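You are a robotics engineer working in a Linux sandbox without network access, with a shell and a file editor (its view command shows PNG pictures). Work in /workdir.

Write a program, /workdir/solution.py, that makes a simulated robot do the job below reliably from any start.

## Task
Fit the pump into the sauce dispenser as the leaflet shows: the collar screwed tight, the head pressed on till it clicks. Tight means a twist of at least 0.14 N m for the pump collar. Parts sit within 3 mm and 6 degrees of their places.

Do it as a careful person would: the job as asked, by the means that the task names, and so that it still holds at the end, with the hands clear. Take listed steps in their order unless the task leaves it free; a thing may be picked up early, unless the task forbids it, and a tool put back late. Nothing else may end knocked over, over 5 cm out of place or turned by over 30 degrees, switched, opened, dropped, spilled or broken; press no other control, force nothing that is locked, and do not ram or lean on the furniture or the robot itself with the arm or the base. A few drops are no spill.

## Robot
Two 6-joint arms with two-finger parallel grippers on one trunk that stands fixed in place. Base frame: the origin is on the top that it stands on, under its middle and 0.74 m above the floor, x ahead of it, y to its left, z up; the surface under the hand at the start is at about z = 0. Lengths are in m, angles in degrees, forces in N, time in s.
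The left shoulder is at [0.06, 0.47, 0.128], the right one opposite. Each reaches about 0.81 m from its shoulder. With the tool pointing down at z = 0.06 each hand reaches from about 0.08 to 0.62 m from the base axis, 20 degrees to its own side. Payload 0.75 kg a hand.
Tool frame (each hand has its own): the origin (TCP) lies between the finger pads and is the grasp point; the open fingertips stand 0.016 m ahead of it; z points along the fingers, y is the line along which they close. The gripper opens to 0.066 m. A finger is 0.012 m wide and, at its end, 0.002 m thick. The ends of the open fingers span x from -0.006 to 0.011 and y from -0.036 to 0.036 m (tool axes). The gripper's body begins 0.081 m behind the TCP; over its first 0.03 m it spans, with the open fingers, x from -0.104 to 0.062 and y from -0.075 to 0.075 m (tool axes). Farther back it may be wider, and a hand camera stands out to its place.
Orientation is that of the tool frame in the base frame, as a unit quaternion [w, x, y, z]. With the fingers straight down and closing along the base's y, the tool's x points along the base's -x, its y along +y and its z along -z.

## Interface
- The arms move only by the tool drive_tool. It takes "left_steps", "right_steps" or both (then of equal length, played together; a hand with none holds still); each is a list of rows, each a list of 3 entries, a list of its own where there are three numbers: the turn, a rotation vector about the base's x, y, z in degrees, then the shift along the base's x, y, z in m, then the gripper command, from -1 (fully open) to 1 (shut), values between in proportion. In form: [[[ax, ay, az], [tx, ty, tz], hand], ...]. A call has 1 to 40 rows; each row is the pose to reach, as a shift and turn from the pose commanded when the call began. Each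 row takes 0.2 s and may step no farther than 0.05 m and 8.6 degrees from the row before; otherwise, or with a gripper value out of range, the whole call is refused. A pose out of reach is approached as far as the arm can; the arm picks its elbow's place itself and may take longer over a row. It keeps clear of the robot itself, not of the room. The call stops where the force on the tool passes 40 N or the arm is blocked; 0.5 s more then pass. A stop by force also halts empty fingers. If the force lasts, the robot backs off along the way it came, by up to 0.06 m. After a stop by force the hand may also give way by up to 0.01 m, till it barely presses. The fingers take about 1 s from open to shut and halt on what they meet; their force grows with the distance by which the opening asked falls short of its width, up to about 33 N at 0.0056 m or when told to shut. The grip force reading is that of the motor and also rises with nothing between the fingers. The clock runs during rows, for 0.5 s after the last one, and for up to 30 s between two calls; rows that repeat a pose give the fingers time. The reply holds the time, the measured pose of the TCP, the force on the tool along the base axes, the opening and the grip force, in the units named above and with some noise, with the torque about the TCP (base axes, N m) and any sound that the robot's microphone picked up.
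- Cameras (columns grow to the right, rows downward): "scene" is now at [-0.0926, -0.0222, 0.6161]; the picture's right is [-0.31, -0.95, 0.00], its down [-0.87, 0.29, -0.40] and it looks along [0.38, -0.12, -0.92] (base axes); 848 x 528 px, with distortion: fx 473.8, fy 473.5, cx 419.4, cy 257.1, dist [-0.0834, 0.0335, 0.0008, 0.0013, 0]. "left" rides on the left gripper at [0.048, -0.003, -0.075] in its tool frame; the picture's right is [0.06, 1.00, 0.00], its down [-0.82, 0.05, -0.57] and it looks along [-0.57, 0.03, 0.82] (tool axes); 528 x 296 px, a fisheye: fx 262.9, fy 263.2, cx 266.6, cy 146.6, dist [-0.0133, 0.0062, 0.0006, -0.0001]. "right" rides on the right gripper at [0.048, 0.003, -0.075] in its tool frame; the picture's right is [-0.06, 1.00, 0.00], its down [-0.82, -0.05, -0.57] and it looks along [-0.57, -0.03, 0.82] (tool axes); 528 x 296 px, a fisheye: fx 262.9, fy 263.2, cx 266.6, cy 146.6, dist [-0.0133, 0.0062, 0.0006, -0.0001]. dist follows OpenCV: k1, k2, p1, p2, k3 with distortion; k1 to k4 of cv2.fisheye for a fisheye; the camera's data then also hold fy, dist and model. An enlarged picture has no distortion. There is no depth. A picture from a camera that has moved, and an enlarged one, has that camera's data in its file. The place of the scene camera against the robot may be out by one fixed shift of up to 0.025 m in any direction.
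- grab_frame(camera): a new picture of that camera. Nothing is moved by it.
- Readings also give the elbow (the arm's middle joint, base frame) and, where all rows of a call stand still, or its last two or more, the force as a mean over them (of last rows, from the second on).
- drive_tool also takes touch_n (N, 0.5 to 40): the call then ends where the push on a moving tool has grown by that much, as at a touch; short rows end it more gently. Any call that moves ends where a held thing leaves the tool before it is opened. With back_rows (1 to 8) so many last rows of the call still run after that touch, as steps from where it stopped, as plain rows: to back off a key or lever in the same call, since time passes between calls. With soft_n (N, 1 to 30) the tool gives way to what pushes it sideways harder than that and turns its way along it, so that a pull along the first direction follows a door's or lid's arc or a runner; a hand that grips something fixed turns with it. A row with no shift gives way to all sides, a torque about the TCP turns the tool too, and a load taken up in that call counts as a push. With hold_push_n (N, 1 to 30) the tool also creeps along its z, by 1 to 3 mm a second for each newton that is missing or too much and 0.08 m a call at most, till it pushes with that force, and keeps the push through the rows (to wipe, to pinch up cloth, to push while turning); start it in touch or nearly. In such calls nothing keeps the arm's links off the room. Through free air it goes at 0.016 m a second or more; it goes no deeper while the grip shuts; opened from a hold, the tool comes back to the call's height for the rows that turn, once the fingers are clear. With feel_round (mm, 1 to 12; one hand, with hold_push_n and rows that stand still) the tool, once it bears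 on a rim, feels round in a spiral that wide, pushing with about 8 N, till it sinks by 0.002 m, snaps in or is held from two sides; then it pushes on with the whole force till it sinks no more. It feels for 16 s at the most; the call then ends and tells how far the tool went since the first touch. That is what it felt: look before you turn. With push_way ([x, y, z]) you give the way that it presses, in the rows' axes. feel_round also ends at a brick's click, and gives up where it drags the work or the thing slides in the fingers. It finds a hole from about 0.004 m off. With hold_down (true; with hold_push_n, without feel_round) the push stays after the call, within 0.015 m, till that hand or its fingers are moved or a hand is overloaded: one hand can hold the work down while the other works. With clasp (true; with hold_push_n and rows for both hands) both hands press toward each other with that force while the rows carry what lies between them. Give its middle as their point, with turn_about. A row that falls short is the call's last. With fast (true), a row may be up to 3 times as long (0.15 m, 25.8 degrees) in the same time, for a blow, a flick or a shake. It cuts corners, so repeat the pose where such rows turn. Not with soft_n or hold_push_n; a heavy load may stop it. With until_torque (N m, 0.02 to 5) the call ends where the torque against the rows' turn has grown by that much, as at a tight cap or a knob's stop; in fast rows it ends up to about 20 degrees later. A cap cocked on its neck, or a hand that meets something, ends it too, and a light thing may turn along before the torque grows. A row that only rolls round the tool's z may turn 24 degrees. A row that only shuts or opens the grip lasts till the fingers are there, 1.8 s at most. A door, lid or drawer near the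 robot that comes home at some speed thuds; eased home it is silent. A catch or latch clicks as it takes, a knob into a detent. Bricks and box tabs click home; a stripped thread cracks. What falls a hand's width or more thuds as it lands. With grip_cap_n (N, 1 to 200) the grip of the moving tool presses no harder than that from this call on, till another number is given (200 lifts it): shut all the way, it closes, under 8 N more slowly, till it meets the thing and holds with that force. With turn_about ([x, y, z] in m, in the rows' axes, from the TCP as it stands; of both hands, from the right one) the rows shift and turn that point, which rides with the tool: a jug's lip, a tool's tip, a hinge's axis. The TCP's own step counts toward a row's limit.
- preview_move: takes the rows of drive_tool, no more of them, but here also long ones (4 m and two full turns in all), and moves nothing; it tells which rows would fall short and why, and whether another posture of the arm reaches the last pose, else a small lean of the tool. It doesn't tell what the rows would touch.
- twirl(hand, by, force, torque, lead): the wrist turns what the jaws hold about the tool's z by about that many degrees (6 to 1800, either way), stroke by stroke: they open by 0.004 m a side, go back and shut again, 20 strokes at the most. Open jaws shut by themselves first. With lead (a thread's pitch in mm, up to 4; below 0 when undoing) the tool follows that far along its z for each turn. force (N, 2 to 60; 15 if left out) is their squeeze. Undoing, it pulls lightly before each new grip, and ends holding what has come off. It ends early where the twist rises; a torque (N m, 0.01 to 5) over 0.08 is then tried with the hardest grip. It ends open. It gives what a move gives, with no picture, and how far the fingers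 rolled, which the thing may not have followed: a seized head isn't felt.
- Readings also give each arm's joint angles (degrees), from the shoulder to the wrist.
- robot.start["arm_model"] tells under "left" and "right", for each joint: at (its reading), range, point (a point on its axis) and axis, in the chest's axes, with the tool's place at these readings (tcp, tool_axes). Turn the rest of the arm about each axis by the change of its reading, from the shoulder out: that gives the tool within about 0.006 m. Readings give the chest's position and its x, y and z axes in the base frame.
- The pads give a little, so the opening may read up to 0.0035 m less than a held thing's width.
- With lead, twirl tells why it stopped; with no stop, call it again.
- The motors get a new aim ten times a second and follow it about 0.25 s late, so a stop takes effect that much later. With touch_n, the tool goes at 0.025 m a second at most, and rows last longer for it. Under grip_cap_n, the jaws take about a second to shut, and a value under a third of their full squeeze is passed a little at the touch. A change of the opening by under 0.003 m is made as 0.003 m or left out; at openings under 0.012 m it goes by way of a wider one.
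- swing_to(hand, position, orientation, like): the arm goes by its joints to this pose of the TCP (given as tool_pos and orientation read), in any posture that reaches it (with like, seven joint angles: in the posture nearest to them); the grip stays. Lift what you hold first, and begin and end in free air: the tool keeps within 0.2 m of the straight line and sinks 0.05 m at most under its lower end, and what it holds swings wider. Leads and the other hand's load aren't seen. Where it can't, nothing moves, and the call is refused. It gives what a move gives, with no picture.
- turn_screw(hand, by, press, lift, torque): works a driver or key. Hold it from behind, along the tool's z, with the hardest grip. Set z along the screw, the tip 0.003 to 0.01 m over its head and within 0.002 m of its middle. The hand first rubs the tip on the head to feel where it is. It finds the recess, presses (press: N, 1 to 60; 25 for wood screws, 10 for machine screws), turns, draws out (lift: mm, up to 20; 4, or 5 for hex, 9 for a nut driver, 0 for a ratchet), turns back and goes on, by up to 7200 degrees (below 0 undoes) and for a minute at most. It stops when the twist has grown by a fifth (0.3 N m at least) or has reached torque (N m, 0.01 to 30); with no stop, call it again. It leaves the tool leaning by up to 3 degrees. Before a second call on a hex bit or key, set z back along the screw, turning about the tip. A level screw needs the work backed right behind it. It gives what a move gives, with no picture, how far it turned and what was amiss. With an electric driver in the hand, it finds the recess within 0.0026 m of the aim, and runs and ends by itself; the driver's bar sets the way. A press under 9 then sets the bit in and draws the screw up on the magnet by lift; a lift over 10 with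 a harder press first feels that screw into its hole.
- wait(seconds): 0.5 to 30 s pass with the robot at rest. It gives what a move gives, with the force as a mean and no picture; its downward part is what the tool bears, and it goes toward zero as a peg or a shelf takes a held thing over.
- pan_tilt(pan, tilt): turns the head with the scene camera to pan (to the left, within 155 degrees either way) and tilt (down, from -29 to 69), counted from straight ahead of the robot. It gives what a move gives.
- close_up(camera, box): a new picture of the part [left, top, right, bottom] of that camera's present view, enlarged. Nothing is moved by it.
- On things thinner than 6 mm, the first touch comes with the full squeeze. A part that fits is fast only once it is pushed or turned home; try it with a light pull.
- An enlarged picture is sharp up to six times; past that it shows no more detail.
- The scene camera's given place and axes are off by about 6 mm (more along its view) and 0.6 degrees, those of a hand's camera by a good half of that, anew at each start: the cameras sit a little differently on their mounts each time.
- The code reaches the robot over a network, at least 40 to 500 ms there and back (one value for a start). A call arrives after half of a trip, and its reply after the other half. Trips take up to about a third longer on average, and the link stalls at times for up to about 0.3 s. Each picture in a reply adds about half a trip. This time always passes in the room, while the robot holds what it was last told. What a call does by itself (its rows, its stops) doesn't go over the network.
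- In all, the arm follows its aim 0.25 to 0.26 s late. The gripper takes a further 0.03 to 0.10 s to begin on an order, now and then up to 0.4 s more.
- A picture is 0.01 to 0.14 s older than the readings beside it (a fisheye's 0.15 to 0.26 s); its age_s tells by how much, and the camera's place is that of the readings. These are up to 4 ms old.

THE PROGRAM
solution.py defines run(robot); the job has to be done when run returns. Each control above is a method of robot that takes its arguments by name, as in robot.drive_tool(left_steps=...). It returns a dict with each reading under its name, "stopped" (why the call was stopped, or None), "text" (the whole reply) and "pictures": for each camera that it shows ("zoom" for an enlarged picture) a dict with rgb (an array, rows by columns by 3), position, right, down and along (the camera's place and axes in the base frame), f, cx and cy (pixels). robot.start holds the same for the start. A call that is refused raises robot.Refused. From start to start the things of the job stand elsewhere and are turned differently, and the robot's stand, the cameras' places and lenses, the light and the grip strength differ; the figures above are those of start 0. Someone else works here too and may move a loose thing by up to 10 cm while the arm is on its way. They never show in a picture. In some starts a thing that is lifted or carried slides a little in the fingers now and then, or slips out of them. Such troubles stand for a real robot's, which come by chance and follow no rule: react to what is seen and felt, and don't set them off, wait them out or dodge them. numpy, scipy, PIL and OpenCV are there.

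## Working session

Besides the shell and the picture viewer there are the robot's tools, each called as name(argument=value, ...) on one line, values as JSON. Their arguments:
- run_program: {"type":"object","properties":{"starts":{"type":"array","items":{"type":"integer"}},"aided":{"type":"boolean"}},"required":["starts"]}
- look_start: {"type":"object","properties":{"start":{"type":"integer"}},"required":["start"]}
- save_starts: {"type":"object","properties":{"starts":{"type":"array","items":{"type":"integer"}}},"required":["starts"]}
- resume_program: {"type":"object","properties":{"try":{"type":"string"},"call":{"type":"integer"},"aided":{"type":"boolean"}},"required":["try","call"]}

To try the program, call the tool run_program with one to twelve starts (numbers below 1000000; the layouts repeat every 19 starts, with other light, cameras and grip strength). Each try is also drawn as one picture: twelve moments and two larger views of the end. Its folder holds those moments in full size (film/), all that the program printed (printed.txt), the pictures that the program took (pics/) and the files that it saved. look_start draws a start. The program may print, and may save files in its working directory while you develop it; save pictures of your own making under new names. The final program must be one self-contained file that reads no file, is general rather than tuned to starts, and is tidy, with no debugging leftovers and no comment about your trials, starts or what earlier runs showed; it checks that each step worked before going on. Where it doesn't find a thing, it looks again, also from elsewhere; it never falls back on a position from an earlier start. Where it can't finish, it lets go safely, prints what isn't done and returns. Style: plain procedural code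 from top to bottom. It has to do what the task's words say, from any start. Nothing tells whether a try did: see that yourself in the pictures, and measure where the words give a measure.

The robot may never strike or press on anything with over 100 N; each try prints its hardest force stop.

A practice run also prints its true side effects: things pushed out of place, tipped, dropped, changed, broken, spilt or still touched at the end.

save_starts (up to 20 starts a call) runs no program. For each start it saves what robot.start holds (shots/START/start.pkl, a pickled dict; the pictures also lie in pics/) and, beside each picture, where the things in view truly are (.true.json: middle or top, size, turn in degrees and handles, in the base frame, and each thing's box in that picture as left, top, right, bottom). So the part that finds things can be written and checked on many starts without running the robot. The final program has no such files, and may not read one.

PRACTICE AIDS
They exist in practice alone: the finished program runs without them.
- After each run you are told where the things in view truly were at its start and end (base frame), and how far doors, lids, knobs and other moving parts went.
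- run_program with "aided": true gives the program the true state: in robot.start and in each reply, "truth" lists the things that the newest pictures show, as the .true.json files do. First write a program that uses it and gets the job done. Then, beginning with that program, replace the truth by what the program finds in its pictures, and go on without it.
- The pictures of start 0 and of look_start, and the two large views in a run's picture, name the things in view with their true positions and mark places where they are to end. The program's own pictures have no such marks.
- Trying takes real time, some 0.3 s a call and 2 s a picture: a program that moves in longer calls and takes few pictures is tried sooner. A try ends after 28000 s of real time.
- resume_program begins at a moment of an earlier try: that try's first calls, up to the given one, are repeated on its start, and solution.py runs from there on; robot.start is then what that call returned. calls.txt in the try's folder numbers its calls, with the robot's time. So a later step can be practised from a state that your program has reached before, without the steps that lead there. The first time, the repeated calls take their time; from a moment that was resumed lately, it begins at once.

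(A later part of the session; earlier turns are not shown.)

run_program(starts=[276,277,278,279,280,281,282,283,284,285])

```text
start 276: the program ran to its end; ended at 571 s after 340 calls; force stops 0; side effects: none; picture: runs/066_start276/film.png
truly, at the start (base frame, m): sauce dispenser middle [0.227, -0.015, 0.06], turned 89.0 degrees; pump barrel middle [0.099, 0.305, 0.056], turned -109.0 degrees; pump spring middle [0.146, 0.204, 0.046], turned -73.0 degrees; pump plunger middle [0.163, 0.146, 0.055], turned -73.0 degrees; pump collar middle [0.433, -0.099, 0.019], turned 45.0 degrees; pump head middle [0.152, -0.208, 0.012], turned -10.0 degrees; pump leaflet middle [0.395, 0.337, 0.133], turned -99.0 degrees; pump parts block middle [0.146, 0.204, 0.018], turned -73.0 degrees
truly, at the end (base frame, m): sauce dispenser middle [0.227, -0.015, 0.06], turned 89.0 degrees; pump barrel middle [0.227, -0.015, 0.084], turned -112.0 degrees; pump spring middle [0.228, -0.014, 0.096], turned -41.0 degrees; pump plunger middle [0.227, -0.015, 0.145], turned -48.0 degrees; pump collar middle [0.227, -0.015, 0.125], turned 66.0 degrees; pump head middle [0.255, -0.016, 0.177], turned 89.0 degrees; pump leaflet middle [0.395, 0.337, 0.133], turned -99.0 degrees
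The pump is fitted: the collar is tight and the head has clicked on.

start 277: the program ran to its end; ended at 550 s after 358 calls; force stops 0; side effects: none; picture: runs/066_start277/film.png
truly, at the start (base frame, m): sauce dispenser middle [0.235, 0.014, 0.06], turned -85.0 degrees; pump barrel middle [0.068, 0.157, 0.056], turned -156.0 degrees; pump spring middle [0.277, 0.223, 0.046], turned -101.0 degrees; pump plunger middle [0.265, 0.165, 0.055], turned -101.0 degrees; pump collar middle [0.377, -0.057, 0.019], turned -116.0 degrees; pump head middle [0.245, -0.233, 0.012], turned 102.0 degrees; pump parts block middle [0.277, 0.223, 0.018], turned -101.0 degrees; pump leaflet middle [0.468, 0.319, 0.133], turned -96.0 degrees
truly, at the end (base frame, m): sauce dispenser middle [0.235, 0.014, 0.06], turned -85.0 degrees; pump barrel middle [0.234, 0.014, 0.084], turned -133.0 degrees; pump spring middle [0.233, 0.013, 0.096], turned -137.0 degrees; pump plunger middle [0.234, 0.013, 0.145], turned -85.0 degrees; pump collar middle [0.235, 0.014, 0.125], turned -166.0 degrees; pump head middle [0.207, 0.011, 0.177], turned -85.0 degrees; pump leaflet middle [0.468, 0.319, 0.133], turned -96.0 degrees; pump parts block middle [0.277, 0.224, 0.018], turned -101.0 degrees
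The pump is fitted: the collar is tight and the head has clicked on.

start 278: the program ran to its end; ended at 527 s after 358 calls; force stops 0; side effects: none; picture: runs/066_start278/film.png
truly, at the start (base frame, m): sauce dispenser middle [0.157, -0.085, 0.06], turned 86.0 degrees; pump barrel middle [0.059, 0.182, 0.056], turned -16.0 degrees; pump spring middle [0.229, 0.122, 0.046], turned -69.0 degrees; pump plunger middle [0.25, 0.066, 0.055], turned -69.0 degrees; pump collar middle [0.077, -0.329, 0.019], turned -62.0 degrees; pump head middle [0.212, -0.21, 0.012], turned -82.0 degrees; pump leaflet middle [0.436, 0.181, 0.133], turned -91.0 degrees
truly, at the end (base frame, m): sauce dispenser middle [0.157, -0.085, 0.06], turned 86.0 degrees; pump barrel middle [0.157, -0.084, 0.084], turned -4.0 degrees; pump spring middle [0.157, -0.084, 0.096], turned -71.0 degrees; pump plunger middle [0.157, -0.084, 0.145], turned -80.0 degrees; pump collar middle [0.157, -0.085, 0.125], turned -96.0 degrees; pump head middle [0.184, -0.086, 0.177], turned 86.0 degrees; pump leaflet middle [0.436, 0.181, 0.133], turned -91.0 degrees
The pump is fitted: the collar is tight and the head has clicked on.

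start 279: the program ran to its end; ended at 538 s after 365 calls; force stops 0; side effects: none; picture: runs/066_start279/film.png
truly, at the start (base frame, m): sauce dispenser middle [0.396, -0.06, 0.06], turned -170.0 degrees; pump barrel middle [0.223, -0.021, 0.056], turned -135.0 degrees; pump spring middle [0.347, 0.192, 0.046], turned -68.0 degrees; pump plunger middle [0.369, 0.136, 0.055], turned -68.0 degrees; pump collar middle [0.533, -0.12, 0.019], turned 170.0 degrees; pump head middle [0.245, -0.405, 0.012], turned -56.0 degrees; pump parts block middle [0.347, 0.192, 0.018], turned -68.0 degrees; pump leaflet middle [0.577, 0.265, 0.133], turned -91.0 degrees
truly, at the end (base frame, m): sauce dispenser middle [0.396, -0.06, 0.06], turned -170.0 degrees; pump barrel middle [0.396, -0.06, 0.084], turned -171.0 degrees; pump spring middle [0.396, -0.062, 0.096], turned -125.0 degrees; pump plunger middle [0.396, -0.06, 0.145], turned -94.0 degrees; pump collar middle [0.396, -0.06, 0.125], turned 107.0 degrees; pump head middle [0.391, -0.033, 0.177], turned -169.0 degrees; pump leaflet middle [0.577, 0.265, 0.133], turned -91.0 degrees
The pump is fitted: the collar is tight and the head has clicked on.

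start 280: the program ran to its end; ended at 589 s after 336 calls; force stops 0; side effects: none; picture: runs/066_start280/film.png
truly, at the start (base frame, m): sauce dispenser middle [0.354, -0.116, 0.06], turned 165.0 degrees; pump barrel middle [0.179, 0.088, 0.056], turned 138.0 degrees; pump spring middle [0.424, 0.136, 0.046], turned -70.0 degrees; pump plunger middle [0.445, 0.079, 0.055], turned -70.0 degrees; pump collar middle [0.16, -0.19, 0.019], turned 34.0 degrees; pump head middle [0.459, -0.338, 0.012], turned 154.0 degrees; pump parts block middle [0.424, 0.136, 0.018], turned -70.0 degrees; pump leaflet middle [0.661, 0.126, 0.133], turned -90.0 degrees
truly, at the end (base frame, m): sauce dispenser middle [0.354, -0.116, 0.06], turned 165.0 degrees; pump barrel middle [0.354, -0.116, 0.084], turned 108.0 degrees; pump spring middle [0.353, -0.116, 0.096], turned -116.0 degrees; pump plunger middle [0.354, -0.116, 0.145], turned -104.0 degrees; pump collar middle [0.354, -0.116, 0.125], turned -17.0 degrees; pump head middle [0.361, -0.089, 0.177], turned 165.0 degrees
The pump is fitted: the collar is tight and the head has clicked on.

start 281: the program ran to its end; ended at 553 s after 381 calls; force stops 0; side effects: none; picture: runs/066_start281/film.png
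truly, at the start (base frame, m): sauce dispenser middle [0.237, -0.032, 0.06], turned -92.0 degrees; pump barrel middle [0.214, 0.145, 0.056], turned -131.0 degrees; pump spring middle [0.304, 0.164, 0.046], turned -98.0 degrees; pump plunger middle [0.295, 0.105, 0.055], turned -98.0 degrees; pump collar middle [0.393, -0.116, 0.019], turned -155.0 degrees; pump head middle [0.382, -0.299, 0.012], turned -126.0 degrees; pump leaflet middle [0.488, 0.195, 0.133], turned -93.0 degrees; pump parts block middle [0.304, 0.164, 0.018], turned -98.0 degrees
truly, at the end (base frame, m): sauce dispenser middle [0.237, -0.032, 0.06], turned -92.0 degrees; pump barrel middle [0.237, -0.032, 0.084], turned -151.0 degrees; pump spring middle [0.237, -0.031, 0.096], turned -78.0 degrees; pump plunger middle [0.237, -0.032, 0.145], turned -122.0 degrees; pump collar middle [0.237, -0.032, 0.125], turned -179.0 degrees; pump head middle [0.209, -0.031, 0.177], turned -92.0 degrees; pump leaflet middle [0.488, 0.195, 0.133], turned -93.0 degrees
The pump is fitted: the collar is tight and the head has clicked on.

start 282: the program ran to its end; ended at 633 s after 348 calls; force stops 0; side effects: none; picture: runs/066_start282/film.png
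truly, at the start (base frame, m): sauce dispenser middle [0.23, -0.032, 0.06], turned -122.0 degrees; pump barrel middle [0.328, 0.263, 0.056], turned 105.0 degrees; pump spring middle [0.248, 0.191, 0.046], turned -87.0 degrees; pump plunger middle [0.25, 0.131, 0.055], turned -87.0 degrees; pump collar middle [0.328, -0.2, 0.019], turned 166.0 degrees; pump head middle [0.174, -0.347, 0.012], turned 140.0 degrees; pump parts block middle [0.248, 0.191, 0.018], turned -87.0 degrees; pump leaflet middle [0.525, 0.25, 0.133], turned -81.0 degrees
truly, at the end (base frame, m): sauce dispenser middle [0.23, -0.032, 0.06], turned -122.0 degrees; pump barrel middle [0.23, -0.033, 0.084], turned 76.0 degrees; pump spring middle [0.23, -0.034, 0.096], turned -102.0 degrees; pump plunger middle [0.23, -0.033, 0.145], turned -90.0 degrees; pump collar middle [0.23, -0.032, 0.125], turned 153.0 degrees; pump head middle [0.206, -0.018, 0.177], turned -121.0 degrees; pump leaflet middle [0.525, 0.25, 0.133], turned -81.0 degrees; pump parts block middle [0.248, 0.191, 0.018], turned -87.0 degrees
The pump is fitted: the collar is tight and the head has clicked on.

start 283: the program ran to its end; ended at 707 s after 378 calls; force stops 0; side effects: none; picture: runs/066_start283/film.png
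truly, at the start (base frame, m): sauce dispenser middle [0.273, -0.053, 0.06], turned 76.0 degrees; pump barrel middle [0.26, 0.201, 0.056], turned 154.0 degrees; pump spring middle [0.132, 0.172, 0.046], turned -59.0 degrees; pump plunger middle [0.163, 0.121, 0.055], turned -59.0 degrees; pump collar middle [0.078, -0.145, 0.019], turned -14.0 degrees; pump head middle [0.268, -0.263, 0.012], turned -28.0 degrees; pump leaflet middle [0.467, 0.261, 0.133], turned -86.0 degrees; pump parts block middle [0.132, 0.172, 0.018], turned -59.0 degrees
truly, at the end (base frame, m): sauce dispenser middle [0.273, -0.053, 0.06], turned 76.0 degrees; pump barrel middle [0.273, -0.053, 0.084], turned 156.0 degrees; pump spring middle [0.273, -0.055, 0.096], turned -68.0 degrees; pump plunger middle [0.274, -0.054, 0.145], turned -45.0 degrees; pump collar middle [0.273, -0.053, 0.125], turned -21.0 degrees; pump head middle [0.3, -0.06, 0.177], turned 76.0 degrees; pump leaflet middle [0.467, 0.261, 0.133], turned -86.0 degrees
The pump is fitted: the collar is tight and the head has clicked on.

start 284: the program ran to its end; ended at 627 s after 389 calls; force stops 0; side effects: none; picture: runs/066_start284/film.png
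truly, at the start (base frame, m): sauce dispenser middle [0.175, 0.034, 0.06], turned -92.0 degrees; pump barrel middle [0.265, 0.351, 0.056], turned 136.0 degrees; pump spring middle [0.297, 0.25, 0.046], turned -99.0 degrees; pump plunger middle [0.287, 0.191, 0.055], turned -99.0 degrees; pump collar middle [0.198, -0.098, 0.019], turned 88.0 degrees; pump head middle [0.421, -0.204, 0.012], turned 21.0 degrees; pump leaflet middle [0.477, 0.264, 0.133], turned -95.0 degrees; pump parts block middle [0.297, 0.25, 0.018], turned -99.0 degrees
truly, at the end (base frame, m): sauce dispenser middle [0.175, 0.033, 0.06], turned -92.0 degrees; pump barrel middle [0.174, 0.033, 0.084], turned 91.0 degrees; pump spring middle [0.173, 0.033, 0.096], turned -109.0 degrees; pump plunger middle [0.174, 0.033, 0.145], turned -137.0 degrees; pump collar middle [0.175, 0.033, 0.125], turned 67.0 degrees; pump head middle [0.147, 0.034, 0.177], turned -91.0 degrees; pump leaflet middle [0.477, 0.264, 0.133], turned -95.0 degrees; pump parts block middle [0.295, 0.251, 0.018], turned -99.0 degrees
The pump is fitted: the collar is tight and the head has clicked on.

start 285: the program ran to its end; ended at 553 s after 369 calls; force stops 0; side effects: none; picture: runs/066_start285/film.png
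truly, at the start (base frame, m): sauce dispenser middle [0.205, -0.024, 0.06], turned -114.0 degrees; pump barrel middle [0.296, 0.135, 0.056], turned -8.0 degrees; pump spring middle [0.136, 0.194, 0.046], turned -64.0 degrees; pump plunger middle [0.162, 0.14, 0.055], turned -64.0 degrees; pump collar middle [0.17, -0.195, 0.019], turned 84.0 degrees; pump head middle [0.075, -0.256, 0.012], turned -94.0 degrees; pump leaflet middle [0.469, 0.251, 0.133], turned -80.0 degrees; pump parts block middle [0.136, 0.194, 0.018], turned -64.0 degrees
truly, at the end (base frame, m): sauce dispenser middle [0.205, -0.024, 0.06], turned -114.0 degrees; pump barrel middle [0.205, -0.024, 0.084], turned -17.0 degrees; pump spring middle [0.205, -0.026, 0.096], turned -79.0 degrees; pump plunger middle [0.205, -0.024, 0.145], turned -82.0 degrees; pump collar middle [0.205, -0.024, 0.125], turned 144.0 degrees; pump head middle [0.18, -0.013, 0.177], turned -114.0 degrees; pump leaflet middle [0.469, 0.251, 0.133], turned -80.0 degrees
The pump is fitted: the collar is tight and the head has clicked on.
```

View /workdir/runs/065_start268/film.png

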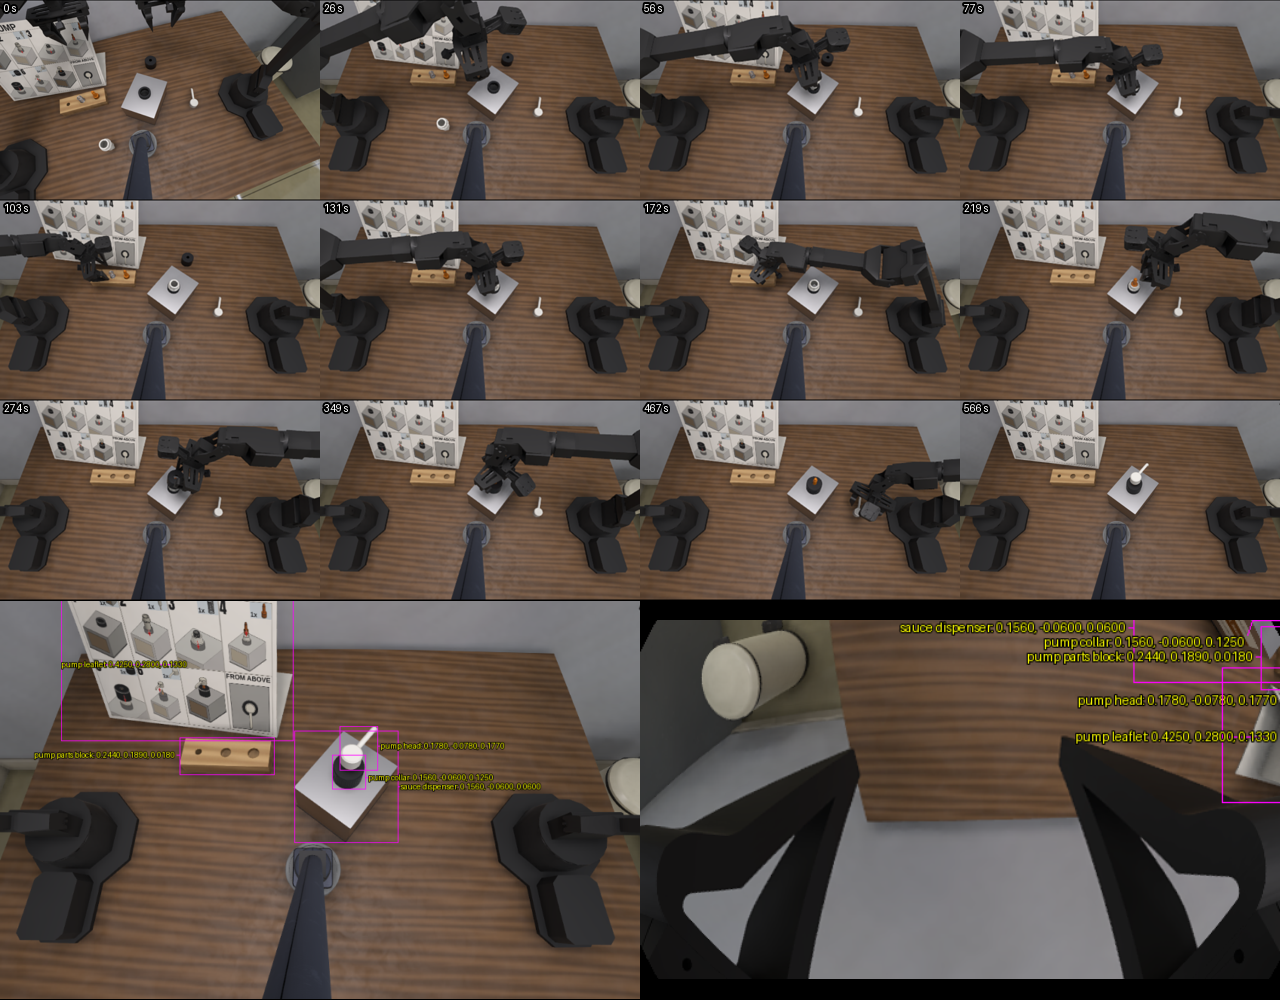

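```bash
cd /workdir; cmp solution.py runs/066_start285/solution.py && cmp solution.py runs/065_start266/solution.py && echo "same as tested"; wc -l solution.py; awk 'length>120' solution.py | wc -l; grep -nE "open\(|DBG|truth|pickle|^import|^from" solution.py; grep -H Trouble runs/06[56]_start*/printed.txt; grep -l "The pump is fitted" runs/06[56]_start*/printed.txt | wc -l
```

```text
same as tested
1636 solution.py
0
10:from itertools import product
12:import cv2
13:import numpy as np
14:from scipy.spatial.transform import Rotation
runs/065_start268/printed.txt:Trouble: the head has slipped out of the fingers.
runs/065_start269/printed.txt:Trouble: the head is not where it was.
20
```

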